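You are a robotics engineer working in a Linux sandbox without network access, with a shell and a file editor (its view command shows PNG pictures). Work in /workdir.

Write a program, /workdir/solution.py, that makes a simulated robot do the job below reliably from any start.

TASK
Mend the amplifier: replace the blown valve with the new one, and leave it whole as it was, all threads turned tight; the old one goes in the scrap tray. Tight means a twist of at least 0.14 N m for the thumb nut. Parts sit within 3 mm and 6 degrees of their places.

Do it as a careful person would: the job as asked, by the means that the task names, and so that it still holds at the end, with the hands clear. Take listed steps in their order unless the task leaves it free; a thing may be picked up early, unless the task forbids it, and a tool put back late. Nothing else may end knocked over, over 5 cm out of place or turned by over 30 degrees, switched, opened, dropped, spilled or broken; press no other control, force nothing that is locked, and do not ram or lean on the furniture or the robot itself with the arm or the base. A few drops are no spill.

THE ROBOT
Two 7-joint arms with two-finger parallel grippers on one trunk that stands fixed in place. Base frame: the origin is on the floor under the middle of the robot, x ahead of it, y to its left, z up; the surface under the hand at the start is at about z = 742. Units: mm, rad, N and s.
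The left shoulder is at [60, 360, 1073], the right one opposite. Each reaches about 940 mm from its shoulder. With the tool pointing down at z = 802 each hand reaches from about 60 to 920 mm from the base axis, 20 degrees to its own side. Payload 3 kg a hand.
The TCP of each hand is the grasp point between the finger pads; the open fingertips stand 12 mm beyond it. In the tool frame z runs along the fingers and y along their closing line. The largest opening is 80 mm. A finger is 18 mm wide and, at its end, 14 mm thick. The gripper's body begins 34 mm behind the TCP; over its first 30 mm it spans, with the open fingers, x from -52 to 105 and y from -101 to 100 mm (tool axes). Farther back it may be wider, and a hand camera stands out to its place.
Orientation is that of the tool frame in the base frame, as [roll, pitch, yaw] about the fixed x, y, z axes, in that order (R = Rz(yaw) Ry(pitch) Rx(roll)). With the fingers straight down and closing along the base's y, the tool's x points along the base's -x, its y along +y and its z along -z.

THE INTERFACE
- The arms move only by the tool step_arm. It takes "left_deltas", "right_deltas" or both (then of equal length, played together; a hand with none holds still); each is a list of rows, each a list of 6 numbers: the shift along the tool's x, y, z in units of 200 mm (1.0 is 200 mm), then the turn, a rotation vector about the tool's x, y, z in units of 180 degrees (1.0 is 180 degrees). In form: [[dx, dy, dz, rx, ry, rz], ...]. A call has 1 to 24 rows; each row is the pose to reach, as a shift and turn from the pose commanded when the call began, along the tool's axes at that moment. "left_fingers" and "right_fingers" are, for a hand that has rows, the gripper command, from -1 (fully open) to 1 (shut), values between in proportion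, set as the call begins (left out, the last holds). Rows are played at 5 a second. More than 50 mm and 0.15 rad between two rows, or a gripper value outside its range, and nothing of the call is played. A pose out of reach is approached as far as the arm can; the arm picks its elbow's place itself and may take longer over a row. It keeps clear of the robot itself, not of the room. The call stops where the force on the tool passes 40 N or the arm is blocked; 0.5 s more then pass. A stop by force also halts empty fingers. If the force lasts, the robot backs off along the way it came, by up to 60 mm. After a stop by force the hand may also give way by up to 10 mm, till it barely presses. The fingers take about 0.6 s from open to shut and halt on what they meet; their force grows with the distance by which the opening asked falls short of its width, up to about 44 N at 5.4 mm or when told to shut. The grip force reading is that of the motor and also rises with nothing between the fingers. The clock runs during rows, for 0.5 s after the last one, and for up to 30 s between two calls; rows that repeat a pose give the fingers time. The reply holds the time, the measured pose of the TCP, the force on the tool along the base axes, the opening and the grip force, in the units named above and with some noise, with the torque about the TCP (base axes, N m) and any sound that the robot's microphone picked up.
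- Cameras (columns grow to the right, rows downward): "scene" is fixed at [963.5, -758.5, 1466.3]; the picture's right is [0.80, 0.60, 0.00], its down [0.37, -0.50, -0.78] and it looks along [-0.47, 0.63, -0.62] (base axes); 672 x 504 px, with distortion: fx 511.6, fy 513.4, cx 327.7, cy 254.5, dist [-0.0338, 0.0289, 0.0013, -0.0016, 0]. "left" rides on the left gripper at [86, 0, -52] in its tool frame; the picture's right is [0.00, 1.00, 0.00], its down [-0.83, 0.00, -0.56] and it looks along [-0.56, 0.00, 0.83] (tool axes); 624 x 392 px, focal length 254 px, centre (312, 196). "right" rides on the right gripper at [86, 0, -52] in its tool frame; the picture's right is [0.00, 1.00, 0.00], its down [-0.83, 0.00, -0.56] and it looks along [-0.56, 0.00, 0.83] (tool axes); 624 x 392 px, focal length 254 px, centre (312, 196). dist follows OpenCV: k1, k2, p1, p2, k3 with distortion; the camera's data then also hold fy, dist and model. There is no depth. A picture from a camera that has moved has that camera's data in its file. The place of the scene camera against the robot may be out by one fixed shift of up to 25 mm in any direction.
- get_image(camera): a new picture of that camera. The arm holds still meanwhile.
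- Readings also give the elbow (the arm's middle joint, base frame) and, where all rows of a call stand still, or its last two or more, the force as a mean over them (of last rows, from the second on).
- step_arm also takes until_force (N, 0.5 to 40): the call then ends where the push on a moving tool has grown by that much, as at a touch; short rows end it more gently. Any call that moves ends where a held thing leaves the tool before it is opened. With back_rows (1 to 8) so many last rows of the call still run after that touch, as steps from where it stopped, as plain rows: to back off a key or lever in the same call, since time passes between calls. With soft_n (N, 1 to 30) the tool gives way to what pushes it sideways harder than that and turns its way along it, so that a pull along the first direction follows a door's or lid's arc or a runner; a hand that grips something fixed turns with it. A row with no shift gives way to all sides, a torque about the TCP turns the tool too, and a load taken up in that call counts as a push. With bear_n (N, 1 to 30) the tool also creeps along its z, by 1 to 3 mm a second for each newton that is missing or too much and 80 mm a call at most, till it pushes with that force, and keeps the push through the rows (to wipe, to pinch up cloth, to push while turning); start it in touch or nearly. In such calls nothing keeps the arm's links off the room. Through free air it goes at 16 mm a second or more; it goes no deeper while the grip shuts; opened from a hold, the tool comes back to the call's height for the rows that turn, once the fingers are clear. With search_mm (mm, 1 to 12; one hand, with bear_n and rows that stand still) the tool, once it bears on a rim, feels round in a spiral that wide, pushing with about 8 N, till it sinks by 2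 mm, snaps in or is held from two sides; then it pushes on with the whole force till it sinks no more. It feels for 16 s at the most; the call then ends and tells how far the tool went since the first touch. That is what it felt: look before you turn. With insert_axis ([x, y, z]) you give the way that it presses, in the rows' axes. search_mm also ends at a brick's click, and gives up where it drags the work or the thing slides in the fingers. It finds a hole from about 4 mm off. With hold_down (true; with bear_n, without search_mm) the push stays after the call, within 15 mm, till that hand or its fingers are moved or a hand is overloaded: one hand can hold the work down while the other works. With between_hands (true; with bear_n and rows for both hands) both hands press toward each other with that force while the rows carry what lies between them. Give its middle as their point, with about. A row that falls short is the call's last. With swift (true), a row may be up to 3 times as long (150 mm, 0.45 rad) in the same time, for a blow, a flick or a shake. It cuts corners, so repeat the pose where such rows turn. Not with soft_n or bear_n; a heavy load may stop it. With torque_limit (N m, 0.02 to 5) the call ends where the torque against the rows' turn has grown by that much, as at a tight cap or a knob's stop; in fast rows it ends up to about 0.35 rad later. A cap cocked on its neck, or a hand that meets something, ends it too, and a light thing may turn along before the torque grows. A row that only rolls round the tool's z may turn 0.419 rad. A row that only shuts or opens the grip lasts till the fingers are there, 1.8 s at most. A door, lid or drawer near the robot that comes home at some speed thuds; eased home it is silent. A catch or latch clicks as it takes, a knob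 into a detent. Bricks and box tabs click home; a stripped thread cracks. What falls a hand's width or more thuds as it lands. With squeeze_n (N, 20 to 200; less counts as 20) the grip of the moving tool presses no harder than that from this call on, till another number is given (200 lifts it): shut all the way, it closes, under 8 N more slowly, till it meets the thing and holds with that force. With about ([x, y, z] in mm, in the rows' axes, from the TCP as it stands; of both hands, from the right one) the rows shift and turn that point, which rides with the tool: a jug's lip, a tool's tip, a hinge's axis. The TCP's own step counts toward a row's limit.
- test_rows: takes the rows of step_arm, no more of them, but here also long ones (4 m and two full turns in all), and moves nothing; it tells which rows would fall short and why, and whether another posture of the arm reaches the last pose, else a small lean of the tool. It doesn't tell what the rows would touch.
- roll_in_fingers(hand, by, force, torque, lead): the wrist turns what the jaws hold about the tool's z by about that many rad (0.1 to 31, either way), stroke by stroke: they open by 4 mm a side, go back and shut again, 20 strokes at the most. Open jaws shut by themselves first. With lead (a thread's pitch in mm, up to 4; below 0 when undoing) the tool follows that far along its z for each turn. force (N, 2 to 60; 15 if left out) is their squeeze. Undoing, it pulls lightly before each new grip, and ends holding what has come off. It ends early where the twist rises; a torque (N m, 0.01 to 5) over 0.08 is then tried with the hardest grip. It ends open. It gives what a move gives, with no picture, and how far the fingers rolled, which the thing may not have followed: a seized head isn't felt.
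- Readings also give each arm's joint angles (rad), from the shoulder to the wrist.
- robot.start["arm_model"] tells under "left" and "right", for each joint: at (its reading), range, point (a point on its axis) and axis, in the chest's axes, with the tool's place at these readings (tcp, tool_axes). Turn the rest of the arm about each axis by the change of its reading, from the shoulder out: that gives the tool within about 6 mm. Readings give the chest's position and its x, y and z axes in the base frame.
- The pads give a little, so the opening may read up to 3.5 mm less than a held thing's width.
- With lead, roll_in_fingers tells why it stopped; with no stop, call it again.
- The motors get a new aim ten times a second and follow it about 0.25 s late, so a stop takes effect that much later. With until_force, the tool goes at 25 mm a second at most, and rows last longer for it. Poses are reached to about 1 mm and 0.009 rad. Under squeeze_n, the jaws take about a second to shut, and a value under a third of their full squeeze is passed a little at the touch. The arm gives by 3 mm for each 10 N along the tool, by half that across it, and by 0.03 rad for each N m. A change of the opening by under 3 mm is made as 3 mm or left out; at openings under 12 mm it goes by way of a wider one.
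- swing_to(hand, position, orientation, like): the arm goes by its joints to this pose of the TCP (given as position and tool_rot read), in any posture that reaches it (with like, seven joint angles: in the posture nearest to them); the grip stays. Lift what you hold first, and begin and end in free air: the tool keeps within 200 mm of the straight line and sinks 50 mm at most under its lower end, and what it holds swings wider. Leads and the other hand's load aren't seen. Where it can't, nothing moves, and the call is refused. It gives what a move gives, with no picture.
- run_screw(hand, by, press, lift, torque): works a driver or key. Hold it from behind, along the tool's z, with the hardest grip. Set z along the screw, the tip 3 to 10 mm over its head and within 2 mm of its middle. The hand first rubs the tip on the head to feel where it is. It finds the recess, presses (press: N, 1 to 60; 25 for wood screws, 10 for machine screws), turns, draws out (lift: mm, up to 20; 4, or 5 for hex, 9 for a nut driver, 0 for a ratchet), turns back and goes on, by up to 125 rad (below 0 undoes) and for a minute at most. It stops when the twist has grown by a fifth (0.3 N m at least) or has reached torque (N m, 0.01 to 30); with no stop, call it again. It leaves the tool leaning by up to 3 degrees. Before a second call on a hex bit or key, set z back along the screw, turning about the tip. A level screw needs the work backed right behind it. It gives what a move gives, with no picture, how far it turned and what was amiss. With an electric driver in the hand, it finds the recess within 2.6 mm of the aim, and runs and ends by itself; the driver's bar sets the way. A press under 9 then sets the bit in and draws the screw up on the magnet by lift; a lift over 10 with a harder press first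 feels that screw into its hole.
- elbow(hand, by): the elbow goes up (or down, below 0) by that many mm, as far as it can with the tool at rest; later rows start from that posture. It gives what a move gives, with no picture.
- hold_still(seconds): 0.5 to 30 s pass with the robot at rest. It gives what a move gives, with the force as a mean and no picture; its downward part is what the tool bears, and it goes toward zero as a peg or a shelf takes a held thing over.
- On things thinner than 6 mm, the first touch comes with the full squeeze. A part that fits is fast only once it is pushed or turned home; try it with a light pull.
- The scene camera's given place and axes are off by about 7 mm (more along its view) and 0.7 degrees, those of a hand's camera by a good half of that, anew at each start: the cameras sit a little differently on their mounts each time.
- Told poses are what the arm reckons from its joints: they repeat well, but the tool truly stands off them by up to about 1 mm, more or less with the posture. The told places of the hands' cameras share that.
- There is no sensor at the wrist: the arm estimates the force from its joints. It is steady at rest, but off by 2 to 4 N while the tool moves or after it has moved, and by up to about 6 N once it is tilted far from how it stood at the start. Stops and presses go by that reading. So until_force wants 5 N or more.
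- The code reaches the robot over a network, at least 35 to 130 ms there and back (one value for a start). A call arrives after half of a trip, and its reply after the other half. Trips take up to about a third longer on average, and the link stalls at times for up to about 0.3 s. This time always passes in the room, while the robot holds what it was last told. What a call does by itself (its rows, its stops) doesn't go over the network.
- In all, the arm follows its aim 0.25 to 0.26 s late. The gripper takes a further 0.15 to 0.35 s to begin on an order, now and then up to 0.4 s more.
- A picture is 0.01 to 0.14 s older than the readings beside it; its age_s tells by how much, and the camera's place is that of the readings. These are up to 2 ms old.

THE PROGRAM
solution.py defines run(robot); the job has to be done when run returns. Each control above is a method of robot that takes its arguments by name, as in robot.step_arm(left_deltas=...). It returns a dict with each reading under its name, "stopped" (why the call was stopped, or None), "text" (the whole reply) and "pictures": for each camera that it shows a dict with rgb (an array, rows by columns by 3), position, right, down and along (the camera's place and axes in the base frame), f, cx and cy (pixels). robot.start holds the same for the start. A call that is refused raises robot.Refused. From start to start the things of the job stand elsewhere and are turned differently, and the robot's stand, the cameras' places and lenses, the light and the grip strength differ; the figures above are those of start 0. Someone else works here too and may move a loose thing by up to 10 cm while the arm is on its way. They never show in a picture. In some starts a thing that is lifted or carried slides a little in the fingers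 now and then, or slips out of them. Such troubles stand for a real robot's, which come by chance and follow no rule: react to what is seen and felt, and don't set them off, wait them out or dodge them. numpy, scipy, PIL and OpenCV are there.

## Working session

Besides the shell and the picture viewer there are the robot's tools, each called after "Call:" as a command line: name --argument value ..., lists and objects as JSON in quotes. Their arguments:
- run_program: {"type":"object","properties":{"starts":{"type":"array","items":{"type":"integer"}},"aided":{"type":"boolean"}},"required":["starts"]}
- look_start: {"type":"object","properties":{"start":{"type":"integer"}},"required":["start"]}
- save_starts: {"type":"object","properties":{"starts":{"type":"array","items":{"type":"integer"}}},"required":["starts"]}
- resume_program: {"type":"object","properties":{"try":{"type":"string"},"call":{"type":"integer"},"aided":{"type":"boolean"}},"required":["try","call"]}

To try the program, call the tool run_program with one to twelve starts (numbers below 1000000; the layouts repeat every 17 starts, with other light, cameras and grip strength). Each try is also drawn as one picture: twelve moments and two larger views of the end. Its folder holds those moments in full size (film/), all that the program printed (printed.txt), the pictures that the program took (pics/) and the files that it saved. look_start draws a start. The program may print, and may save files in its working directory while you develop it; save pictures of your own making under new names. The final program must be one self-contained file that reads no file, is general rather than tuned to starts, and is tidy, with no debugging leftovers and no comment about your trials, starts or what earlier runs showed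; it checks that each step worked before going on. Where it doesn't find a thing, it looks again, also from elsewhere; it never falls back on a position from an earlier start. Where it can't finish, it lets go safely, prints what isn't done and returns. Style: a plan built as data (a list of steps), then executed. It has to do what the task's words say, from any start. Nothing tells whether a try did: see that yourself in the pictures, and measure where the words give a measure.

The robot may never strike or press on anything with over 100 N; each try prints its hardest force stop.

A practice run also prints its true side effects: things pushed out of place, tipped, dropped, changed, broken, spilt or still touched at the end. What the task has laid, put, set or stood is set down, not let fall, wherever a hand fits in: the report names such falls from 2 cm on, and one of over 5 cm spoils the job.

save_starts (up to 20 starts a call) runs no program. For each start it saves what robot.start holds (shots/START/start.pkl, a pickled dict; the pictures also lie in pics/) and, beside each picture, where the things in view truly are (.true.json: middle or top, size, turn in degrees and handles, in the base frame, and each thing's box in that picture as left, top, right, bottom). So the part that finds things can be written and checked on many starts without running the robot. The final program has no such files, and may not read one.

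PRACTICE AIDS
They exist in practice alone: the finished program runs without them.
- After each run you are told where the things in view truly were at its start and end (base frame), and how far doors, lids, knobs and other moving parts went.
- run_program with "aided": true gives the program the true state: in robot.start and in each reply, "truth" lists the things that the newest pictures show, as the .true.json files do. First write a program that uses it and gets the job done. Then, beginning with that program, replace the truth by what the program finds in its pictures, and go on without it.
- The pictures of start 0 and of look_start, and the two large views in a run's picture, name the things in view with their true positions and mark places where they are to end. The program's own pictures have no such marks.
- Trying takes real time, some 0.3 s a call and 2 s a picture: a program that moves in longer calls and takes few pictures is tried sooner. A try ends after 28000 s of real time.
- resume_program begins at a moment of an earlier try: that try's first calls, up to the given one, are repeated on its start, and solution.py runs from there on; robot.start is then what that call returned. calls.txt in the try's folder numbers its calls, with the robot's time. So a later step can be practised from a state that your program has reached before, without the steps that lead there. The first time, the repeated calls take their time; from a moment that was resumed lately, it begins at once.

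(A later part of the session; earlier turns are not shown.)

```bash
cd /workdir; cat src/c_arm.py; cat src/dbg.py src/dbg_watch.py
```

```text
# ---------------------------------------------------------------------------------------------------- the arms

CLEAR = 1000.0  # at this height of the TCP, whatever it carries passes over the amplifier
LEAFLETS = 700.0  # beyond this x, tall things stand beside the amplifier
MEETING = np.array([500.0, 0.0, 1030.0])  # where a valve's middle is when it changes hands


class Dropped(Trouble):
    """What the hand held has left it."""


class Blocked(Trouble):
    """The hand met something on its way."""


class Arm:
    """One arm with its gripper and camera. point and axes are the pose that it was last told to take."""

    def __init__(self, robot, name):
        start, model = robot.start, robot.start["arm_model"][name]
        self.robot, self.name, self.side = robot, name, 1 if name == "left" else -1
        self.reply = start
        self.point, self.axes = self.measured()
        self.shoulder = np.array(start["chest position"]) + np.array(model["point"][1]) @ np.array(start["chest axes"])
        self.roll_range = model["range"][6]
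        self.held = None  # the width of the part that it carries
        self.gain = 1.0
        self.pads = self.fit_pads(start["pictures"][name])
        self.fix = self.pads.fix

    def reading(self, name):
        return self.reply[f"{self.name}_{name}"]

    def measured(self):
        return np.array(self.reading("position"), float), Rotation.from_euler("xyz", self.reading("tool_rot")).as_matrix()

    def yaw(self):
        return bearing(-self.axes[:, 0])

    def points_down(self):
        return self.axes[2, 2] < -0.7

    def heard(self, sound):
        return any("heard" in line and sound in line for line in self.reply["text"].splitlines())

    def fit_pads(self, picture):
        point, axes = self.measured()
        turned = {key: np.asarray(picture[key]) @ axes for key in ("right", "down", "along")}
        return PadFit(dict(picture, position=(picture["position"] - point) @ axes, **turned))

    def look(self):
        self.rest()
        return View(self.robot.get_image(camera=self.name)["pictures"][self.name], self.fix, self.gain)

    def rest(self, seconds=0.6):
        self.reply = self.robot.hold_still(seconds=seconds)
        self.check_hold()

    # -- what the arm can reach

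    def azimuth(self, point):
        return bearing(point - self.shoulder)

    def reaches(self, point, axes, margin=4.0):
        """Whether the wrist, 207 mm behind the TCP and 88 mm aside, comes within the arm's length of the shoulder."""
        way = self.shoulder - point + 207 * axes[:, 2]
        along = way @ axes[:, 2]
        return math.hypot(along, norm(way - along * axes[:, 2]) - 88) <= 719.4 - margin

    def drawn_in(self, point, axes, margin=4.0):
        while not self.reaches(point, axes, margin):
            point = point - heading(self.azimuth(point))
        return point

    def roll_room(self, point, yaw):
        """How far the last joint is from its nearer stop with the fingers down at this yaw."""
        low, high = self.roll_range
        return (high - low) / 2 - abs(wrap(self.side * (yaw - self.azimuth(point)) - (low + high) / 2))

    def nearest_yaw(self, point, yaw):
        """The yaw nearest to this one that the last joint allows."""
        return next(yaw + more for more in sorted(np.linspace(-0.6, 0.6, 61), key=abs)
                    if self.roll_room(point, yaw + more) > 0.08)

    # -- moves

    def play(self, poses, opening=None, **options):
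        """Go through the poses. Gives True if a touch that was asked for ended the move."""
        for first in range(0, len(poses), 24):
            part = poses[first:first + 24]
            rows = [np.r_[(point - self.point) @ self.axes / 200, turn_of(self.axes.T @ axes) / math.pi].tolist()
                    for point, axes in part]
            if opening is not None:
                options[f"{self.name}_fingers"] = 1 - opening / 40
            self.reply = self.robot.step_arm(**{f"{self.name}_deltas": rows}, **options)
            stopped = self.reply["stopped"]
            touched = bool(stopped) and "row's line" in stopped
            if touched:
                point, axes = part[min(int(re.search(r"row (\d+)", stopped).group(1)), len(part)) - 1]
                way = point - self.point
                share = np.clip((self.measured()[0] - self.point) @ way / max(way @ way, 1e-9), 0, 1)
                self.point, self.axes = self.point + way * share, self.axes @ turn(turn_of(self.axes.T @ axes) * share)
            else:
                self.point, self.axes = self.measured() if stopped else part[-1]
            self.check_hold(stopped)
            if touched or (stopped and "until_force" in options):
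                return True
            if stopped:
                raise Blocked(f"the {self.name} hand was {stopped}")
        return False

    def check_hold(self, stopped=None):
        if self.held and (self.reading("grip_width") < self.held - 6 or "left the tool" in (stopped or "")):
            self.held = None
            raise Dropped(f"the {self.name} hand lost what it held")

    def move(self, point, axes=None, pace=40.0, **options):
        """Go in a straight line, pace mm a row, rolling the way that the last joint allows."""
        axes = self.axes if axes is None else axes
        normal = np.cross(self.axes[:, 2], axes[:, 2])
        tilt = unit(normal) * math.atan2(norm(normal), self.axes[:, 2] @ axes[:, 2])
        roll = turn_of((turn(tilt) @ self.axes).T @ axes)[2]
        if abs(roll) > 0.5:
            joint = self.reading("joint angles")[6] - self.side * (roll + self.azimuth(point) - self.azimuth(self.point))
            roll += self.side * math.tau * round((joint - np.mean(self.roll_range)) / math.tau)
        only_rolls = norm(point - self.point) < 1 and norm(tilt) < 1e-3
        count = math.ceil(max(1e-6, norm(point - self.point) / pace,
                              math.hypot(norm(tilt), roll) / (0.33 if only_rolls else 0.13)))
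        shares = np.arange(1, count + 1) / count
        return self.play([(self.point + (point - self.point) * t, turn(tilt * t) @ self.axes @ turn(Z * roll * t))
                          for t in shares], **options)

    def shift(self, way, pace=10.0, **options):
        return self.move(self.point + way, pace=pace, **options)

    def feel(self, way, force=6.0):
        """Shift slowly until something pushes back. Gives whether it did."""
        return self.shift(way, pace=max(2.0, norm(way) / 24), until_force=force)

    def lower(self, z, force=6.0):
        """Go straight down till something bears the tool, at most a little past z. Gives how far above z it ends."""
        for again in (True, False):
            self.feel(Z * (z - 7 - self.point[2]), force)
            above = self.measured()[0][2] - z
            if above < 3 or not again:
                return above
            self.shift(Z * 3)

    def rise(self, z, pace=12.0):
        """Go straight up as far as the arm's length allows, and inwards from there."""
        heights = np.linspace(self.point[2], z, math.ceil(abs(z - self.point[2]) / pace) + 2)[1:]
        self.play([(self.drawn_in(level(self.point, height), self.axes, 1.0), self.axes) for height in heights])

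    def settle(self, point, axes=None, pace=25.0):
        """Go to point, in free air, and take out what the arm falls short of it by."""
        self.move(point, axes, pace)
        for _ in range(3):
            self.rest()
            off = point - self.measured()[0]
            if norm(off * FLAT) < 0.35 or norm(off) > 5:
                return
            self.shift(off)

    def travel(self, point, axes):
        """Rise, cross the bench and come down, with the fingers pointing down all the way."""
        pace = 30.0 if self.held else 45.0
        if norm((point - self.point) * FLAT) > 150 or turn_of(self.axes.T @ axes) @ turn_of(self.axes.T @ axes) > 0.1:
            high = max(CLEAR, point[2], self.point[2])
            start, end = self.drawn_in(level(self.point, high), self.axes), self.drawn_in(level(point, high), axes)
            stops = [start]
            if abs(start[1] - end[1]) > 150:
                stops += [stop - X * (stop[0] - LEAFLETS) for stop in (start, end) if stop[0] > LEAFLETS + 30]
            for stop in stops:
                if norm(stop - self.point) > 1:
                    self.move(stop, pace=pace)
            self.move(end, axes, pace)
        self.move(point, axes, pace)

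    def withdraw(self):
        """Go to the arm's own side, high up and out of the other arm's way."""
        home = np.array([380.0, 470.0 * self.side, 1100.0])
        if self.points_down():
            self.travel(home, down(0.0))
        else:
            self.move(home, down(0.0))

    # -- the gripper

    def open(self, opening):
        self.held = None
        self.play([(self.point, self.axes)], opening)

    def grip(self, width, force):
        """Shut the fingers. Gives whether they hold something of about this width."""
        self.play([(self.point, self.axes)], 0, squeeze_n=force)
        return width - 3.5 < self.reading("grip_width") < width + 1.5

    def take(self, width, force):
        """Grip a part that is to be carried; from now on each move checks that it is still there."""
        if not self.grip(width, force):
            raise Trouble(f"the {self.name} hand closed on nothing that it should hold")
        self.held = width

    def back_off(self):
        """Get clear after a trouble, the way that the fingers went in."""
        if not self.held:
            self.open(min(max(self.reading("grip_width") + 14, 40), 80))
        if self.points_down() and self.point[2] < CLEAR:
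            self.rise(min(self.point[2] + 100, CLEAR))
        elif not self.held and norm(self.point - MEETING) < 60:
            self.shift(-70 * self.axes[:, 2], 20.0)




# ---------------------------------------------------------------- development logging only
import pickle, traceback, base64, zlib, functools
np.set_printoptions(precision=1, suppress=True, linewidth=220)
LOG = open('log.txt', 'w', buffering=1)
_print = print
def print(*a, **k):
    _print(*a, **k, file=LOG)
    if str(a[0]).startswith(('Stopped', 'The amp', 'Trouble')): _print(str(a[0])[:120])
class Spy:
    def __init__(s, robot):
        s.r, s.start, s.Refused, s.calls, s.pics, s.truth, s.clock = robot, robot.start, robot.Refused, 0, 0, {}, 0
        s.note(robot.start)
    def note(s, o):
        for name in {t['name'] for t in o.get('truth', [])}:
            s.truth[name] = [t for t in o['truth'] if t['name'] == name and 'centre' in t]
        s.fresh = {t['name'] for t in o.get('truth', [])}
    def __getattr__(s, name):
        f = getattr(s.r, name)
        def call(**k):
            o = f(**k); s.calls += 1; s.clock = o.get('clock', s.clock)
            if name == 'get_image':
                s.pics += 1; s.note(o)
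                pickle.dump(dict(o, pictures={c: dict(p, rgb=None) for c, p in o['pictures'].items()}), open(f'm{s.pics:03d}.pkl', 'wb'))
            for l in o['text'].split('\n'):
                if 'heard' in l: print(f'      [{s.calls}] {l}')
            if o.get('stopped') and 'as much as was asked' not in o['stopped']: print(f'      [{s.calls}] STOP', o['stopped'][:200])
            extra = [l for l in o['text'].split('\n') if any(w in l for w in ('short', 'slid', 'slip', 'left the', 'reach'))]
            if extra and not o.get('stopped'): print(f'      [{s.calls}] NOTE', ' | '.join(extra)[:300])
            return o
        return call
def TT(name, near=None):
    ts = SPY.truth.get(name, [])
    if near is not None and ts: ts = [min(ts, key=lambda t: norm(np.array(t['centre']) - near))]
    return [(t['centre'], t['yaw'], t['tilt']) for t in ts] if name in SPY.fresh else '-'
def fmt(v):
    if isinstance(v, Place): return f'<{v.point} {math.degrees(v.yaw):.1f}>'
    if isinstance(v, (tuple, list)): return '(' + ', '.join(fmt(x) for x in v) + ')'
    if isinstance(v, (float, np.floating)): return f'{v:.2f}'
    if isinstance(v, Stripe): return f'<stripe sc {v.score:.2f} roll {math.degrees(getattr(v, "roll", 0)):.1f} ang {math.degrees(v.angle):.0f} aside {v.aside:.1f} along {v.along:.1f} outl {v.outline:.2f}>'
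    if isinstance(v, Arm): return v.name
    return str(v)
def watch(owner, name, say):
    f = owner[name] if isinstance(owner, dict) else getattr(owner, name)
    @functools.wraps(f)
    def g(*a, **k):
        r = f(*a, **k); t = say(r, *a, **k)
        if t: print(f'    [{SPY.calls} p{SPY.pics}] {name}: {t}')
        return r
    if isinstance(owner, dict): owner[name] = g
    else: setattr(owner, name, g)
def st(a): return f'{a.name[0]} {a.measured()[0]} d{a.measured()[0] - a.point} F{a.reading("force")} w{a.reading("grip_width")}/{a.reading("finger_force")}'
G = globals()
exec(open('/workdir/src/dbg_watch.py').read()) if False else None
#WATCH
def state(job):
    d = dict(job.__dict__)
    for h in ('left', 'right'): d[h] = {k: v for k, v in d[h].__dict__.items() if k not in ('robot', 'reply')}
    for k, v in list(d.items()):
        if isinstance(v, Arm): d[k] = ('ARM', v.name)
    return d
_run = run
def run(robot):
    global SPY
    SPY = Spy(robot); pickle.dump({k: v for k, v in robot.start.items() if k != 'pictures'}, open('start.pkl', 'wb'))
    for i, (name, step, *args) in enumerate(PLAN):
        def wrapped(job, *a, step=step, name=name, i=i):
            print(f'{i} {name} (call {SPY.calls}, pic {SPY.pics}, t {SPY.clock})')
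            try: return step(job, *a)
            except Exception as e:
                print('   !!', type(e).__name__, e, '|', ' < '.join(f'{f.name}:{f.lineno}' for f in traceback.extract_tb(e.__traceback__)[::-1][:6]))
                for arm in (job.left, job.right): print('     ', st(arm), arm.reading('joint angles'))
                for c in ('scene', 'left', 'right'): SPY.get_image(camera=c)
                print('      truth', {n: [(t['centre'], t['yaw'], t['tilt']) for t in SPY.truth.get(n, [])] for n in ('thumb nut', 'valve cage', 'new valve', 'blown valve', 'scrap tray')})
                raise
        PLAN[i] = (name, wrapped, *args)
    _run(SPY)
watch(G, 'fit_amp', lambda r, si, *a: f'{fmt(r[0])} rms {r[2]:.2f} n {[len(p) for _, p in si]} truth {TT("valve cage")}')
watch(Job, 'survey', lambda r, j: f'arm {j.arm.name} amp {fmt(j.amp)} tray {fmt(j.tray)} valve {fmt(j.valve)} pads {j.left.pads.score:.2f} {j.right.pads.score:.2f}')
watch(Landmarks, 'follow', lambda r, *a: f'{fmt(r)} truth {TT("valve amplifier")} cage {TT("valve cage")} nuts {TT("thumb nut")} new {TT("new valve")}')
watch(Job, 'parking', lambda r, *a: fmt(r))
watch(Arm, 'lower', lambda r, a, *x: f'{r:.1f} {st(a)}')
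watch(Arm, 'feel', lambda r, a, w, *x: f'touched {st(a)}' if r else '')
watch(Arm, 'grip', lambda r, a, w, f: f'{r} {st(a)}' if w != NUT_WIDTH or not r else '')
watch(Thread, 'is_free', lambda r, t: f'{r} {t.top} {st(t.arm)}' if r else '')
watch(Thread, 'release', lambda r, t: f'{r:.2f} {t.top} ff {t.arm.reading("finger_force")}' if t.top[2] < 900.3 else '')
watch(Camera, 'height_over', lambda r, *a: f'{r:.1f} truth {TT("valve cage")}')
watch(Bench, 'hinders', lambda r, *a: str(r))
watch(G, 'fit_nut', lambda r, v, p: f'{fmt(r)} truth {TT("thumb nut", p)}')
watch(G, 'fit_cage', lambda r, v, p: f'{fmt(r)} truth {TT("valve cage")}')
watch(G, 'fit_tray', lambda r, v, p: f'{fmt(r)} truth {TT("scrap tray")}' if r[1] > .5 else '')
watch(G, 'fit_valve', lambda r, v, p: f'{fmt(r)} truth {TT("new valve")} old {TT("blown valve")}' if r[1] > .4 else '')
watch(Stripe, '__init__', lambda r, s, *a: f'{fmt(s)} truth {TT("new valve")}')
watch(Job, 'stripe_in', lambda r, *a: fmt(r) if r else '')
```

```bash
cd /workdir; sed -n 1,360p src/d_job.py
```

```text
# ---------------------------------------------------------------------------------------------------- grips

GENTLE, FIRM, HARDEST = 25, 30, 200
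NUT_WIDTH, CAGE_WIDTH = 22.0, 46.0
NUT_GRIP, CAGE_GRIP = 4.5, 11.0  # how far under their tops these parts are held
PITCH, THREAD = 1.0, 6.0
STROKES = np.radians([(0, 75), (8, 60), (12, 50), (16, 45), (20, 40), (24, 35)])  # lean, half of the stroke

Grip = namedtuple("Grip", "along width crosswise")  # a hold on a valve
BY_TOP, BY_BASE = Grip(72.0, 29.0, False), Grip(19.5, 32.0, False)
ACROSS_BASE, ACROSS_GLASS = Grip(24.0, 32.0, True), Grip(62.0, 29.0, True)


def nut_pose(top, yaw, lean):
    """The pose that has the grooves of the pads on the axis of the nut with this top."""
    axes = down(yaw, lean)
    return top - Z * NUT_GRIP - 7 * axes[:, 2], axes


def hand_outline(point, axes):
    """Points on the lowest faces of the gripper's body and camera."""
    body = [[x, y, -36] for x in (-40, 0, 40) for y in np.linspace(-105, 105, 7)]
    camera = [[x, y, -36] for x in (70, 110) for y in (-28, 0, 28)]
    return point + np.array(body + camera) @ axes.T


def finger_outline(point, axes, opening):
    """Points on the outer half of the open fingertips."""
    tips = [[x, side * (opening / 2 + y), 6] for x in (-9, 0, 9) for y in (7, 15) for side in (1, -1)]
    return point + np.array(tips) @ axes.T


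class Thread:
    """The strokes that turn the nut on one post. The hand leans where the post is too far away to stand over it."""

    def __init__(self, arm, top):
        self.arm, self.top, self.yaw = arm, top, arm.azimuth(top)
        for self.lean, self.half in STROKES:
            if all(arm.reaches(*nut_pose(level(top, NUT_TOP + 20), self.yaw + angle, self.lean))
                   for angle in (-self.half, self.half)):
                return
        raise Trouble("a thumb nut is out of reach")

    def pose(self, angle, above=0.0):
        return nut_pose(self.top + Z * above, self.yaw + angle, self.lean)

    def sweep(self, way, rise=0.0):
        """Swing the hand from one end of the stroke to the other; way is 1 for anticlockwise."""
        shares = np.linspace(0, 1, math.ceil(2 * self.half / (0.14 if self.lean else 0.33)) + 1)
        self.arm.play([self.pose(way * self.half * (2 * t - 1), rise * t) for t in shares])
        self.top = self.top + Z * rise

    def grip(self, force):
        if not self.arm.grip(NUT_WIDTH, force):
            raise Trouble("the fingers missed the thumb nut")
        self.centre()

    def centre(self):
        """Follow the nut where it pulls the hand aside, so that the strokes do not shove the amplifier."""
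        pulled, across = self.arm.measured()[0] - self.arm.point, self.arm.axes[:, 1]
        self.top = self.top + 0.4 * across * (pulled @ across)

    def stroke(self, way):
        """One stroke with the nut in the fingers, following the pitch. Gives its angle."""
        top = np.clip(self.top[2] + way * PITCH * self.half / math.pi, NUT_TOP, NUT_TOP + 2 * THREAD)
        self.sweep(way, top - self.top[2])
        self.centre()
        return 2 * self.half

    def release(self):
        """Let go of the nut. Gives the clockwise twist that it bore."""
        before = self.arm.reading("wrist_torque")[2]
        self.arm.open(34)
        return before - self.arm.reading("wrist_torque")[2]

    def is_free(self):
        """Pull lightly: a nut that is off its thread comes along."""
        arm, before = self.arm, self.arm.measured()[0][2]
        arm.play([(arm.point + Z * 3.5, arm.axes)] * 2)
        free = arm.measured()[0][2] - before > 1.7
        if not free:
            arm.shift(-Z * 3.5)
        return free


# ---------------------------------------------------------------------------------------------------- the job

NEAR, FAR = 0, 1


class Job:
    """What is known of the bench and of the work so far. Any step can be taken again after a trouble."""

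    def __init__(self, robot):
        self.left, self.right = Arm(robot, "left"), Arm(robot, "right")
        self.arm = self.other = None  # the arm that works at the amplifier, and the other one
        self.bench = self.amp = self.landmarks = self.posts = None
        self.tray = self.valve = self.cage = None  # where the loose things were last seen
        self.nuts, self.parked = {}, set()
        self.turns = {NEAR: 0.0, FAR: 0.0}  # how far each nut is from tight
        self.cage_home = self.cage_grip = None  # where the hand took the cage: on the amplifier, and from its seen top
        self.grip = None  # how a valve is held

    # -- looking

    def survey(self):
        views = []
        for arm, spots in ((self.right, [(400, -400), (400, -600)]), (self.left, [(450, 100), (640, 130)])):
            for x, y in spots:
                arm.move(np.array([x, y, 1100.0]), down(0.0), 45.0)
                view = arm.look()
                arm.gain = arm.gain * view.balance()
                views.append(View(view.data, arm.fix, arm.gain))
        self.bench = Bench(views)
        self.tray = self.tray_in(views[:2])
        self.valve = self.valve_in(views[:2])
        self.amp = find_amp(views[-1]) or self.search_amp(self.left)
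        ends = [self.amp(X * side * POST) for side in (1, -1)]
        self.arm, self.other = sorted((self.left, self.right),
                                      key=lambda arm: max(norm((end - arm.shoulder) * FLAT) for end in ends))
        self.posts = sorted((X * POST, -X * POST), key=lambda post: norm(self.amp(post) - self.arm.shoulder))
        self.other.withdraw()

    def views_round(self, arm, place):
        """Pictures from above a place, and then from round about it."""
        for offset in ([-30, 0, CLEAR], [-60, 180, 1060], [-60, -180, 1060], [-200, 0, 1060]):
            point = np.clip(place.point * FLAT + offset, [300, -800, 0], [LEAFLETS, 800, 2000])
            arm.travel(arm.drawn_in(point, down(0.0)), down(0.0))
            yield arm.look()

    def search_amp(self, arm):
        for view in self.views_round(arm, Place([700, 100 * arm.side, 0])):
            amp = find_amp(view)
            if amp:
                return amp
        raise Trouble("I cannot find the amplifier")

    def on_mat(self, points):
        return self.bench.mat.depth(points) > -10

    def tray_in(self, views):
        return search(views, "red", BOARD + 12, 40, fit_tray, 0.6, lambda points: self.bench.mat.depth(points) > -100)

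    def valve_in(self, views):
        def allowed(points):
            return self.on_mat(points) & (self.tray is None or norm((points - self.tray.point) * FLAT) > 45)

        return search(views, "dark", BOARD + 13, 20, fit_valve, 0.6, allowed)

    def look_at_amp(self):
        """A picture from above the socket with the camera at the front."""
        axes = down(self.amp.yaw + math.pi / 2)
        self.arm.travel(self.arm.drawn_in(self.amp(Z * CLEAR), axes), axes)
        return self.arm.look()

    def measure_amp(self):
        arm = self.arm
        arm.open(80)
        first = self.look_at_amp()
        self.amp = find_amp(first) or self.search_amp(arm)
        sightings = []
        for aside in (0.0, -0.7, 0.7):
            axes = down(self.amp.yaw + math.pi / 2 + aside)
            arm.move(arm.drawn_in(self.amp(Z * 940) + axes[:, 0] * 35, axes), axes)
            view = arm.look()
            sightings.append((view.data, amp_sightings(view, self.amp)))
        if sum(len(pairs) for _, pairs in sightings) < 22:
            raise Trouble("I cannot make out the cage")
        self.amp, fix, misfit = fit_amp(sightings, self.amp, arm.pads)
        if misfit > 1.5:
            raise Trouble("the pictures of the amplifier do not agree")
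        arm.fix = fix
        last = self.look_at_amp()
        self.landmarks = Landmarks(last, self.amp)
        before = self.landmarks.follow(View(first.data, fix, arm.gain), self.amp)
        if before is None or norm(before.point - self.amp.point) > 2.5:
            raise Trouble("the amplifier moved while I measured it")

    def track_amp(self):
        """Find out where the amplifier stands now: it creeps while it is worked on, and somebody may move it."""
        for _ in range(4):
            view = self.look_at_amp()
            amp = self.landmarks.follow(view, self.amp)
            near = amp is not None and norm(amp.point - self.amp.point) < 4
            self.amp = amp or find_amp(view) or self.search_amp(self.arm)
            if near:
                return view
        raise Trouble("I have lost sight of the amplifier")

    # -- room to put things down

    def has_room(self, point, axes, more):
        """Whether the hand in this pose, and the further points, keep clear of all that stands on the bench."""
        outline = hand_outline(point, axes)
        off_amp = (np.abs(self.amp.local(np.r_[outline, more])[:, :2] - CHASSIS_MIDDLE) - CHASSIS_HALF).max(1)
        return (self.bench.before_leaflets(outline) and off_amp.min() > 25
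                and self.bench.empty(np.r_[outline[outline[:, 2] < TALLEST], more]).all())

    def free_yaw(self, arm, spot, pose):
        """A turn of the hand over spot for which pose(spot, yaw) has room, or None."""
        yaws = arm.azimuth(spot) + np.radians([0, -30, 30, -60, 60, -90, 90])
        return next((yaw for yaw in yaws if arm.roll_room(spot, yaw) > 0.3 and self.has_room(*pose(spot, yaw))), None)

    def parking(self, arm, near, radius, pose, keep_off):
        """A bare spot of this radius, with the hand's turn there. keep_off lists (place, least distance, better one)."""
        points = self.bench.points[::3, ::3]
        even, bare = (room[::3, ::3] for room in self.bench.room())
        cost = (norm((points - near.point) * FLAT) + 8 * np.maximum(radius + 15 - even, 0)
                + 4 * np.maximum(radius + 40 - bare, 0))
        usable = (even >= radius) & (bare >= radius + 12) & (norm((points - arm.shoulder) * FLAT) < 770)
        usable &= (points[..., 0] > 300) & (points[..., 0] < LEAFLETS - 30)
        for place, least, better in keep_off:
            if place is not None:
                apart = norm((points - place.point) * FLAT)
                usable &= apart > least
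                cost += 3 * np.maximum(better - apart, 0)
        for spot in points[usable][np.argsort(cost[usable])]:
            spot = level(spot, self.bench.height(spot))
            yaw = self.free_yaw(arm, spot, pose)
            if yaw is not None:
                return Place(spot, yaw)
        raise Trouble("I see no bare spot to put a part down")

    def set_down(self, arm, point, axes, opening):
        arm.travel(point + Z * 32, axes)
        if arm.lower(point[2]) > 9:
            raise Trouble("a part met something before it was down")
        arm.open(opening)
        arm.rise(point[2] + 60)

    # -- the thumb nuts

    def thread(self, index):
        """The thread on a post, with the nut at the height that its turns so far give it."""
        return Thread(self.arm, self.amp(self.posts[index] + Z * (NUT_TOP + min(self.turns[index] * PITCH / math.tau, THREAD))))

    def reach_nut(self, index, way):
        """Bring the open fingers round the nut on its post, ready for a stroke."""
        arm = self.arm
        arm.open(34)
        self.track_amp()
        thread = self.thread(index)
        arm.travel(*thread.pose(-way * thread.half, 25))
        arm.settle(arm.point)
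        if arm.feel(-Z * 25, 8):
            raise Trouble("the fingers met something beside the thumb nut")
        return thread

    def unscrew_nut(self, index):
        thread = self.reach_nut(index, 1)
        while self.turns[index] < 12 * math.tau:
            thread.grip(HARDEST if self.turns[index] < math.pi else GENTLE)
            self.turns[index] += thread.stroke(1)
            if self.turns[index] > 4 * math.tau and thread.is_free():
                self.arm.held, self.nuts[index] = NUT_WIDTH, Place(thread.top, thread.yaw)
                return
            thread.release()
            thread.sweep(-1)
        raise Trouble("the thumb nut does not come off")

    def nut_on_bench(self, index):
        """The pose and the fingers' outline for the nut of this post, given a spot on the bench and a yaw."""
        lean = self.thread(index).lean

        def pose(spot, yaw):
            point, axes = nut_pose(spot + Z * NUT_HEIGHT, yaw, lean)
            return point, axes, finger_outline(point, axes, 40)

        return pose

    def park_nut(self, index):
        arm, pose = self.arm, self.nut_on_bench(index)
        if not arm.held:
            self.fetch_nut(index)
        arm.rise(max(arm.point[2], NUT_TOP + 50))
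        keep_off = [(self.tray, 110, 150), (self.valve, 100, 150)] + [(self.nuts[i], 60, 70) for i in self.parked]
        spot = self.parking(arm, self.amp, 17, pose, keep_off)
        self.set_down(arm, *pose(spot.point, spot.yaw)[:2], 40)
        self.nuts[index] = Place(spot.point + Z * NUT_HEIGHT, spot.yaw)
        self.parked.add(index)

    def find_nut(self, index):
        """Look for a nut that is not where it was left: on its post, and then on the bench round about."""
        post = self.amp(self.posts[index] + Z * (NUT_TOP + THREAD))
        seen, score = fit_nut(self.track_amp(), post)
        if score > 0.7 and norm(seen.point - post) < 6:
            return Place(post, self.arm.azimuth(post))

        def allowed(points):
            others = [norm((points - self.nuts[i].point) * FLAT) > 20 for i in self.parked - {index}]
            off_amp = (np.abs(self.amp.local(points)[..., :2] - CHASSIS_MIDDLE) - CHASSIS_HALF).max(-1) > 5
            return np.all(others + [off_amp], 0)

        nut = search(self.views_round(self.arm, self.nuts[index]), "brass", MAT + NUT_HEIGHT, 11, fit_nut, 0.8, allowed)
        if nut is None:
            raise Trouble("I cannot find the thumb nut")
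        spot = level(nut.point, self.bench.height(nut.point))
        yaw = self.free_yaw(self.arm, spot, self.nut_on_bench(index))
        return Place(spot + Z * NUT_HEIGHT, self.arm.azimuth(spot) if yaw is None else yaw)

    def fetch_nut(self, index):
        arm, lean = self.arm, self.thread(index).lean
        arm.open(40)
        if index not in self.parked:
            self.nuts[index] = self.find_nut(index)
        self.parked.discard(index)
        nut = self.nuts[index]
        arm.travel(*nut_pose(nut.point + Z * 45, nut.yaw, lean))
        seen, score = fit_nut(arm.look(), nut.point)
        if score < 0.7:
            raise Trouble("the thumb nut is not where it was")
        point, _ = nut_pose(seen.point, nut.yaw, lean)
        arm.settle(point + Z * 20)
        if arm.feel(-Z * 20, 8):
            raise Trouble("the fingers met something beside the thumb nut")
        arm.take(NUT_WIDTH, GENTLE)
        arm.rise(point[2] + 40)

    def start_nut(self, index):
        """Set the nut on its post and turn it till a light pull no longer lifts it."""
        arm = self.arm
        if not arm.held:
            self.fetch_nut(index)
        self.track_amp()
        for offset in ([0, 0, 0], [0, 0, 0], [2, 0, 0], [-2, 0, 0], [0, 2, 0], [0, -2, 0]):
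            thread = self.thread(index)
            thread.top = thread.top + offset
            arm.travel(*thread.pose(thread.half, 20))
            arm.settle(thread.pose(thread.half, 8)[0], pace=7.0)
            above = arm.lower(thread.pose(0.0)[0][2])
            if above < -5:
                arm.rise(arm.point[2] + 25)
                continue
            thread.top = thread.top + Z * (above - 1.2)
            turned = thread.stroke(-1)
            if not thread.is_free():
                self.turns[index] = THREAD / PITCH * math.tau - turned
                thread.release()
                arm.rise(arm.point[2] + 25)
                return
            arm.rise(arm.point[2] + 15)
        raise Trouble("the thumb nut does not take the thread")

    def tighten_nut(self, index):
        """Run the nut down, and go on with the hardest grip till it bears the twist at which the fingers slip."""
        thread, twists = self.reach_nut(index, -1), []
        while len(twists) < 4 or np.median(twists[-3:]) < 0.09:
            if len(twists) > 12:
                raise Trouble("the thumb nut does not get tight")
            home = self.turns[index] < 2 * thread.half
            thread.grip(HARDEST if home else GENTLE)
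            self.turns[index] = max(self.turns[index] - thread.stroke(-1), 0.0)
            twist = thread.release()
            if home:
                twists.append(twist)
            thread.sweep(1)
        self.arm.rise(self.arm.point[2] + 25)

    # -- the cage
```

```bash
cd /workdir; sed -n 360,700p src/d_job.py
```

```text
    def look_at_cage(self):
        """The top of the cage as it shows from just above the place where it was left; None if it is not there."""
        self.arm.travel(self.arm.drawn_in(self.cage.point + Z * 50, down(self.cage.yaw)), down(self.cage.yaw))
        seen, score = fit_cage(self.arm.look(), self.cage.point)
        return Place(seen.point, self.cage.yaw + wrap(2 * (seen.yaw - self.cage.yaw)) / 2) if score > 0.65 else None

    def take_cage(self, top):
        arm, point = self.arm, top.point - Z * CAGE_GRIP
        arm.open(66)
        arm.travel(point + Z * 30, down(top.yaw))
        arm.settle(arm.point)
        if arm.feel(-Z * 30, 8):
            raise Trouble("the fingers met the cage")
        arm.take(CAGE_WIDTH, FIRM)
        return Place(arm.measured()[0] + Z * CAGE_GRIP, top.yaw)

    def park_cage(self):
        arm = self.arm
        if not arm.held:
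            self.track_amp()
            yaw = max((self.amp.yaw, self.amp.yaw + math.pi), key=lambda yaw: arm.roll_room(self.amp.point, yaw))
            taken = self.take_cage(Place(self.amp(Z * CAGE_TOP), yaw))
            self.cage_home = Place(level(self.amp.local(taken.point), CAGE_TOP), yaw - self.amp.yaw)
            arm.rise(arm.point[2] + 15, 4.0)
        arm.rise(CLEAR)

        def pose(spot, yaw):
            strap = [spot + Z * (CAGE_HEIGHT - 22) + heading(yaw) * x for x in (-85, -60, 60, 85)]
            return spot + Z * (CAGE_HEIGHT - CAGE_GRIP), down(yaw), np.array(strap)

        keep_off = [(self.tray, 220, 330), (self.valve, 220, 330)] + [(nut, 55, 70) for nut in self.nuts.values()]
        spot = self.parking(arm, self.amp, 28, pose, keep_off)
        self.set_down(arm, *pose(spot.point, spot.yaw)[:2], 70)
        self.cage = Place(spot.point + Z * CAGE_HEIGHT, spot.yaw)

    def fetch_cage(self):
        arm = self.arm
        arm.open(70)
        top = self.look_at_cage()
        if top is None:
            raise Trouble("I cannot find the cage")
        self.cage = top
        self.take_cage(top)
        arm.rise(CLEAR)

    def refit_cage(self):
        arm = self.arm
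        if not arm.held:
            self.fetch_cage()
        self.track_amp()
        point, yaw = self.amp(self.cage_home.point) - Z * CAGE_GRIP, self.amp.yaw + self.cage_home.yaw
        arm.travel(arm.drawn_in(level(point, CLEAR), down(yaw)), down(yaw))
        arm.settle(arm.drawn_in(point + Z * 90, arm.axes, 1.0), pace=10.0)
        for up in (60, 18):
            if arm.feel(arm.drawn_in(point + Z * up, arm.axes, 1.0) - arm.point, 8):
                raise Trouble("the cage caught on the valve")
        for along, across, turned in CAGE_TRIES:
            arm.settle(Place(point, yaw)([along, across, 16]), down(yaw + turned), 8.0)
            arm.lower(point[2])
            view = arm.look()
            dots, score = find_dots(view, Place(arm.measured()[0] + Z * CAGE_GRIP, arm.yaw()), 16)
            if score > 0.6 and view.height_over(dots.point, arm.measured()[0]) < CAGE_TOP + 4:
                arm.open(66)
                arm.rise(point[2] + 40)
                return
            arm.shift(Z * 6)
        raise Trouble("the cage's strap does not go over the posts")

    # -- handing a valve over

    def holder(self):
        return next((arm for arm in (self.left, self.right) if arm.held), None)

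    def meeting_pose(self, arm, grip, roll=0.0, back=0.0):
        """The pose in which arm holds the valve at the meeting place, its top towards the amplifier's arm."""
        point = MEETING + Y * self.arm.side * (grip.along - VALVE_LENGTH / 2)
        if grip.crosswise:
            return point + Z * (2 + back), down(math.pi / 2)
        return point + Y * arm.side * back, np.array([-X, -Z * arm.side, -Y * arm.side]).T @ turn(Z * roll)

    def come_to_meeting(self, arm, grip, roll=0.0, back=0.0):
        """Bring arm, turned for this grip, to a stand back mm short of the meeting place."""
        point, axes = self.meeting_pose(arm, grip, roll, back)
        aside = level(MEETING + Y * arm.side * 220, max(point[2], 1060))
        if arm.points_down() and not (grip.crosswise and norm((arm.point - point) * FLAT) < 10):
            arm.travel(aside, axes if grip.crosswise else down(0.0))
            arm.move(aside, self.meeting_pose(arm, grip)[1])
        elif grip.crosswise and not arm.points_down():
            arm.move(aside, self.meeting_pose(arm, BY_TOP)[1])
            arm.move(aside, down(0.0))
            arm.move(aside, axes)
        if grip.crosswise:
            arm.move(level(point, aside[2]))
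        arm.settle(point, axes, 40.0)

    def hand_over(self, taker, grip, giver_roll=0.0, taker_roll=0.0):
        giver = self.holder()
        self.come_to_meeting(giver, self.grip, giver_roll)
        taker.open(54)
        self.come_to_meeting(taker, grip, taker_roll, 70.0)
        giver.rest()
        if taker.feel(70 * taker.axes[:, 2], 8):
            raise Trouble("the fingers met the valve on their way round it")
        taker.take(grip.width, FIRM)
        giver.open(50)
        self.grip = grip
        giver.shift(-70 * giver.axes[:, 2], 20.0)

    def holds(self):
        """The holds that a valve goes through between lying on the bench and standing in the socket."""
        if self.arm is self.left:
            return [(self.right, ACROSS_BASE), (self.left, BY_TOP)]
        return [(self.right, ACROSS_GLASS), (self.left, BY_BASE), (self.right, BY_TOP)]

    def pass_along(self, holds):
        """Hand the valve on from its present hold to the last one of these."""
        now = self.holder(), self.grip
        for arm, grip in holds[holds.index(now) + 1:] if now in holds else [(self.arm, BY_TOP)] + holds[1:]:
            self.hand_over(arm, grip)

    # -- the valves

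    def pull_valve(self):
        arm = self.arm
        arm.open(44)
        self.track_amp()
        point = self.amp(Z * (SEATED + BY_TOP.along))
        arm.settle(point + Z * 45)
        if arm.feel(-Z * 45, 8):
            raise Trouble("the fingers met the blown valve")
        arm.take(BY_TOP.width, FIRM)
        self.grip = BY_TOP
        arm.rise(point[2] + 30, 3.0)
        arm.rise(CLEAR)

    def lying_pose(self, middle, yaw):
        """The right hand's pose that has the middle of the valve, held crosswise, at this point."""
        return middle + heading(yaw) * self.arm.side * (self.grip.along - VALVE_LENGTH / 2) + Z * 2, down(yaw)

    def scrap_valve(self):
        arm = self.right
        if not self.holder():
            self.pull_valve()
        self.pass_along(self.holds()[::-1])
        self.left.move(*self.meeting_pose(self.left, BY_TOP, back=220.0))
        self.tray = self.tray_in(self.views_round(arm, self.tray or self.bench.mat))
        if self.tray is None:
            raise Trouble("I cannot find the scrap tray")
        floor = self.bench.height(grid(self.tray.point, 30, 30, self.tray.yaw)).max() + 3
        middle = level(self.tray.point, floor + BASE_RADIUS)
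        yaw = max((self.tray.yaw, self.tray.yaw + math.pi), key=lambda yaw: min(arm.roll_room(middle, yaw), 0.5)
                  + self.bench.before_leaflets(hand_outline(*self.lying_pose(middle, yaw))))
        arm.travel(middle + Z * 160, down(yaw))
        tray, score = fit_tray(arm.look(), middle - Z * 7)
        if score < 0.6:
            raise Trouble("the scrap tray is not where it was")
        self.tray, middle = tray, level(tray.point, middle[2])
        self.set_down(arm, *self.lying_pose(middle, yaw + wrap(2 * (tray.yaw - yaw)) / 2), 42)

    def pick_pose(self, grip):
        """The right hand's pose across the lying valve, rolled about it where a leaflet would be in the way."""
        tip, axis = self.bench.valve_axis(self.valve)
        ahead = axis * self.arm.side
        yaw = self.right.nearest_yaw(tip, bearing(ahead))
        for roll in np.radians([0, 6, -6, 12, -12, 18, -18]):
            axes = down(yaw, math.asin(ahead[2])) @ turn(X * roll)
            point = tip + axis * grip.along - 2 * axes[:, 2]
            if self.bench.before_leaflets(hand_outline(point, axes)):
                return point, axes
        raise Trouble("the valve lies too close to a leaflet")

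    def pick_valve(self, grips):
        """Find the new valve and take it with the first of these grips that the fingers have room for."""
        arm = self.right
        arm.open(46)
        valve = self.valve_in(self.views_round(arm, self.valve or self.bench.mat))
        if valve is None:
            raise Trouble("I cannot find the new valve")
        self.valve = valve
        (tip, axis), (_, axes) = self.bench.valve_axis(valve), self.pick_pose(grips[0])
        middle = tip + axis * VALVE_LENGTH / 2
        arm.travel(middle - 15 * axes[:, 0] + Z * 110, axes)
        view = arm.look()
        valve, score = fit_valve(view, middle)
        if score < 0.55:
            raise Trouble("the new valve is not where it was")
        self.valve = valve
        for grip in sorted(grips, key=lambda grip: self.bench.hinders(view, finger_outline(*self.pick_pose(grip), 46))):
            point, axes = self.pick_pose(grip)
            arm.settle(point - 40 * axes[:, 2], axes)
            arm.feel(40 * axes[:, 2], 7)
            if norm(arm.measured()[0] - point) < 5:
                arm.take(grip.width, FIRM)
                self.grip = grip
                arm.rise(point[2] + 60)
                return
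            arm.move(point - 40 * axes[:, 2], pace=15.0)
        raise Trouble("the fingers have no room beside the new valve")

    def lay_valve(self):
        """Lay the valve from the right hand on a bare spot."""
        def pose(spot, yaw):
            point, axes = self.lying_pose(spot + Z * BASE_RADIUS, yaw)
            return point, axes, finger_outline(point, axes, 46)

        keep_off = [(self.tray, 110, 150), (self.cage, 220, 260)] + [(nut, 90, 100) for nut in self.nuts.values()]
        spot = self.parking(self.right, self.bench.mat, 45, pose, keep_off)
        self.set_down(self.right, *pose(spot.point, spot.yaw)[:2], 46)
        self.valve = spot

    def fetch_valve(self):
        """Take up the new valve. Where the wanted end has no room beside it, first move it by its other end."""
        wanted = self.holds()[0][1]
        if not self.holder():
            self.pick_valve([wanted, ACROSS_GLASS if wanted is ACROSS_BASE else ACROSS_BASE])
        if self.grip.crosswise and self.grip is not wanted:
            self.lay_valve()
            self.pick_valve([wanted])

    def stripe_in(self, view):
        """The stripe of the valve in the amplifier's hand, with its roll from the camera's side; or None."""
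        point, axes = self.arm.measured()
        stripe = Stripe(view, point + axes[:, 2] * self.grip.along, -axes[:, 2])
        stripe.roll = bearing(stripe.direction @ axes)
        return stripe if stripe.score > 0.45 else None

    def find_stripe(self):
        """Look for the stripe with the holding hand's camera, and else with the other's while the valve is rolled."""
        arm, other = self.arm, self.other
        stripe = self.stripe_in(arm.look())
        if stripe:
            return stripe
        self.come_to_meeting(arm, BY_TOP)
        other.open(80)
        self.come_to_meeting(other, BY_BASE, back=70.0)
        other.shift(60 * other.axes[:, 2], 20.0)
        for roll in (2.1, -2.1, 1.05, -1.05, 0.0):
            arm.move(*self.meeting_pose(arm, BY_TOP, roll))
            arm.rest()
            stripe = self.stripe_in(other.look())
            if stripe:
                other.shift(-60 * other.axes[:, 2], 20.0)
                return stripe
        raise Trouble("I cannot find the stripe on the new valve")

    def key_valve(self):
        """Take the valve afresh, with the other hand's help, till its stripe faces the camera."""
        for _ in range(3):
            roll = self.find_stripe().roll
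            if abs(roll) < 0.45:
                return
            self.hand_over(self.other, BY_BASE, giver_roll=-roll / 2)
            self.hand_over(self.arm, BY_TOP, taker_roll=roll / 2)
        raise Trouble("I cannot turn the new valve to its key")

    def plug_valve(self):
        arm = self.arm
        stripe = self.stripe_in(self.track_amp())
        if stripe is None:
            raise Trouble("I cannot find the stripe on the new valve")
        axes = down(self.amp.yaw + math.pi / 2 + stripe.roll)
        point = self.amp(Z * (SEATED + self.grip.along)) - axes @ (stripe.offset @ arm.axes)
        inward = -heading(arm.azimuth(point))
        for x, y in SOCKET_TRIES:
            arm.settle(point + axes @ [x, y, 0] + Z * 24, axes)
            arm.feel(-Z * 30, 7)
            arm.feel(inward * 3 - Z * 30, 22)
            if arm.heard("snap"):
                arm.settle(level(point, arm.measured()[0][2]))
                arm.open(44)
                arm.rise(point[2] + 40)
                return
            arm.shift(Z * 12)
        raise Trouble("the new valve does not go into the socket")

    def fit_valve(self):
        arm = self.arm
        self.fetch_valve()
        self.pass_along(self.holds())
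        self.key_valve()
        self.other.withdraw()
        if not arm.points_down():
            arm.move(*self.meeting_pose(arm, BY_TOP))
            arm.move(level(MEETING + Y * arm.side * 100, 1080), down(0.0))
        self.plug_valve()
        stripe = Stripe(arm.look(), self.amp(Z * SEATED), Z)
        stripe.roll = wrap(bearing(stripe.direction) - self.amp.yaw + math.pi / 2)

    # -- the end

    def back_off(self):
        for arm in sorted((self.left, self.right), key=lambda arm: bool(arm.held)):
            arm.back_off()

    def clear_hands(self):
        for arm in (self.arm, self.other):
            arm.withdraw()


CAGE_TRIES = [(0, 0, 0), (2.5, 0, 0), (-2.5, 0, 0), (0, 0, 0.03), (0, 0, -0.03), (0, 2, 0), (0, -2, 0),
              (2.5, 0, 0.03), (2.5, 0, -0.03), (-2.5, 0, 0.03), (-2.5, 0, -0.03), (5, 0, 0), (-5, 0, 0)]
SOCKET_TRIES = [(0, 0), (2.5, 0), (-2.5, 0), (0, 2), (0, -2), (5, 0), (-5, 0)]

PLAN = [
    ("look over the bench", Job.survey),
    ("measure the amplifier", Job.measure_amp),
    ("unscrew the far thumb nut", Job.unscrew_nut, FAR),
    ("put the far thumb nut aside", Job.park_nut, FAR),
    ("unscrew the near thumb nut", Job.unscrew_nut, NEAR),
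    ("put the near thumb nut aside", Job.park_nut, NEAR),
    ("put the cage aside", Job.park_cage),
    ("lay the blown valve in the scrap tray", Job.scrap_valve),
    ("fit the new valve", Job.fit_valve),
    ("put the cage back", Job.refit_cage),
    ("start the near thumb nut", Job.start_nut, NEAR),
    ("screw the near thumb nut tight", Job.tighten_nut, NEAR),
    ("start the far thumb nut", Job.start_nut, FAR),
    ("screw the far thumb nut tight", Job.tighten_nut, FAR),
    ("take the hands clear", Job.clear_hands),
]
ATTEMPTS = 4


def run(robot):
    job = Job(robot)
    for done, (name, step, *arguments) in enumerate(PLAN):
        for _ in range(ATTEMPTS):
            try:
                step(job, *arguments)
                break
            except (Trouble, robot.Refused) as trouble:
                print(f"Trouble while I tried to {name}: {trouble}.")
                job.back_off()
        else:
            print("Stopped. Not done: " + "; ".join(item[0] for item in PLAN[done:]) + ".")
            return
    print("The amplifier is mended.")
```

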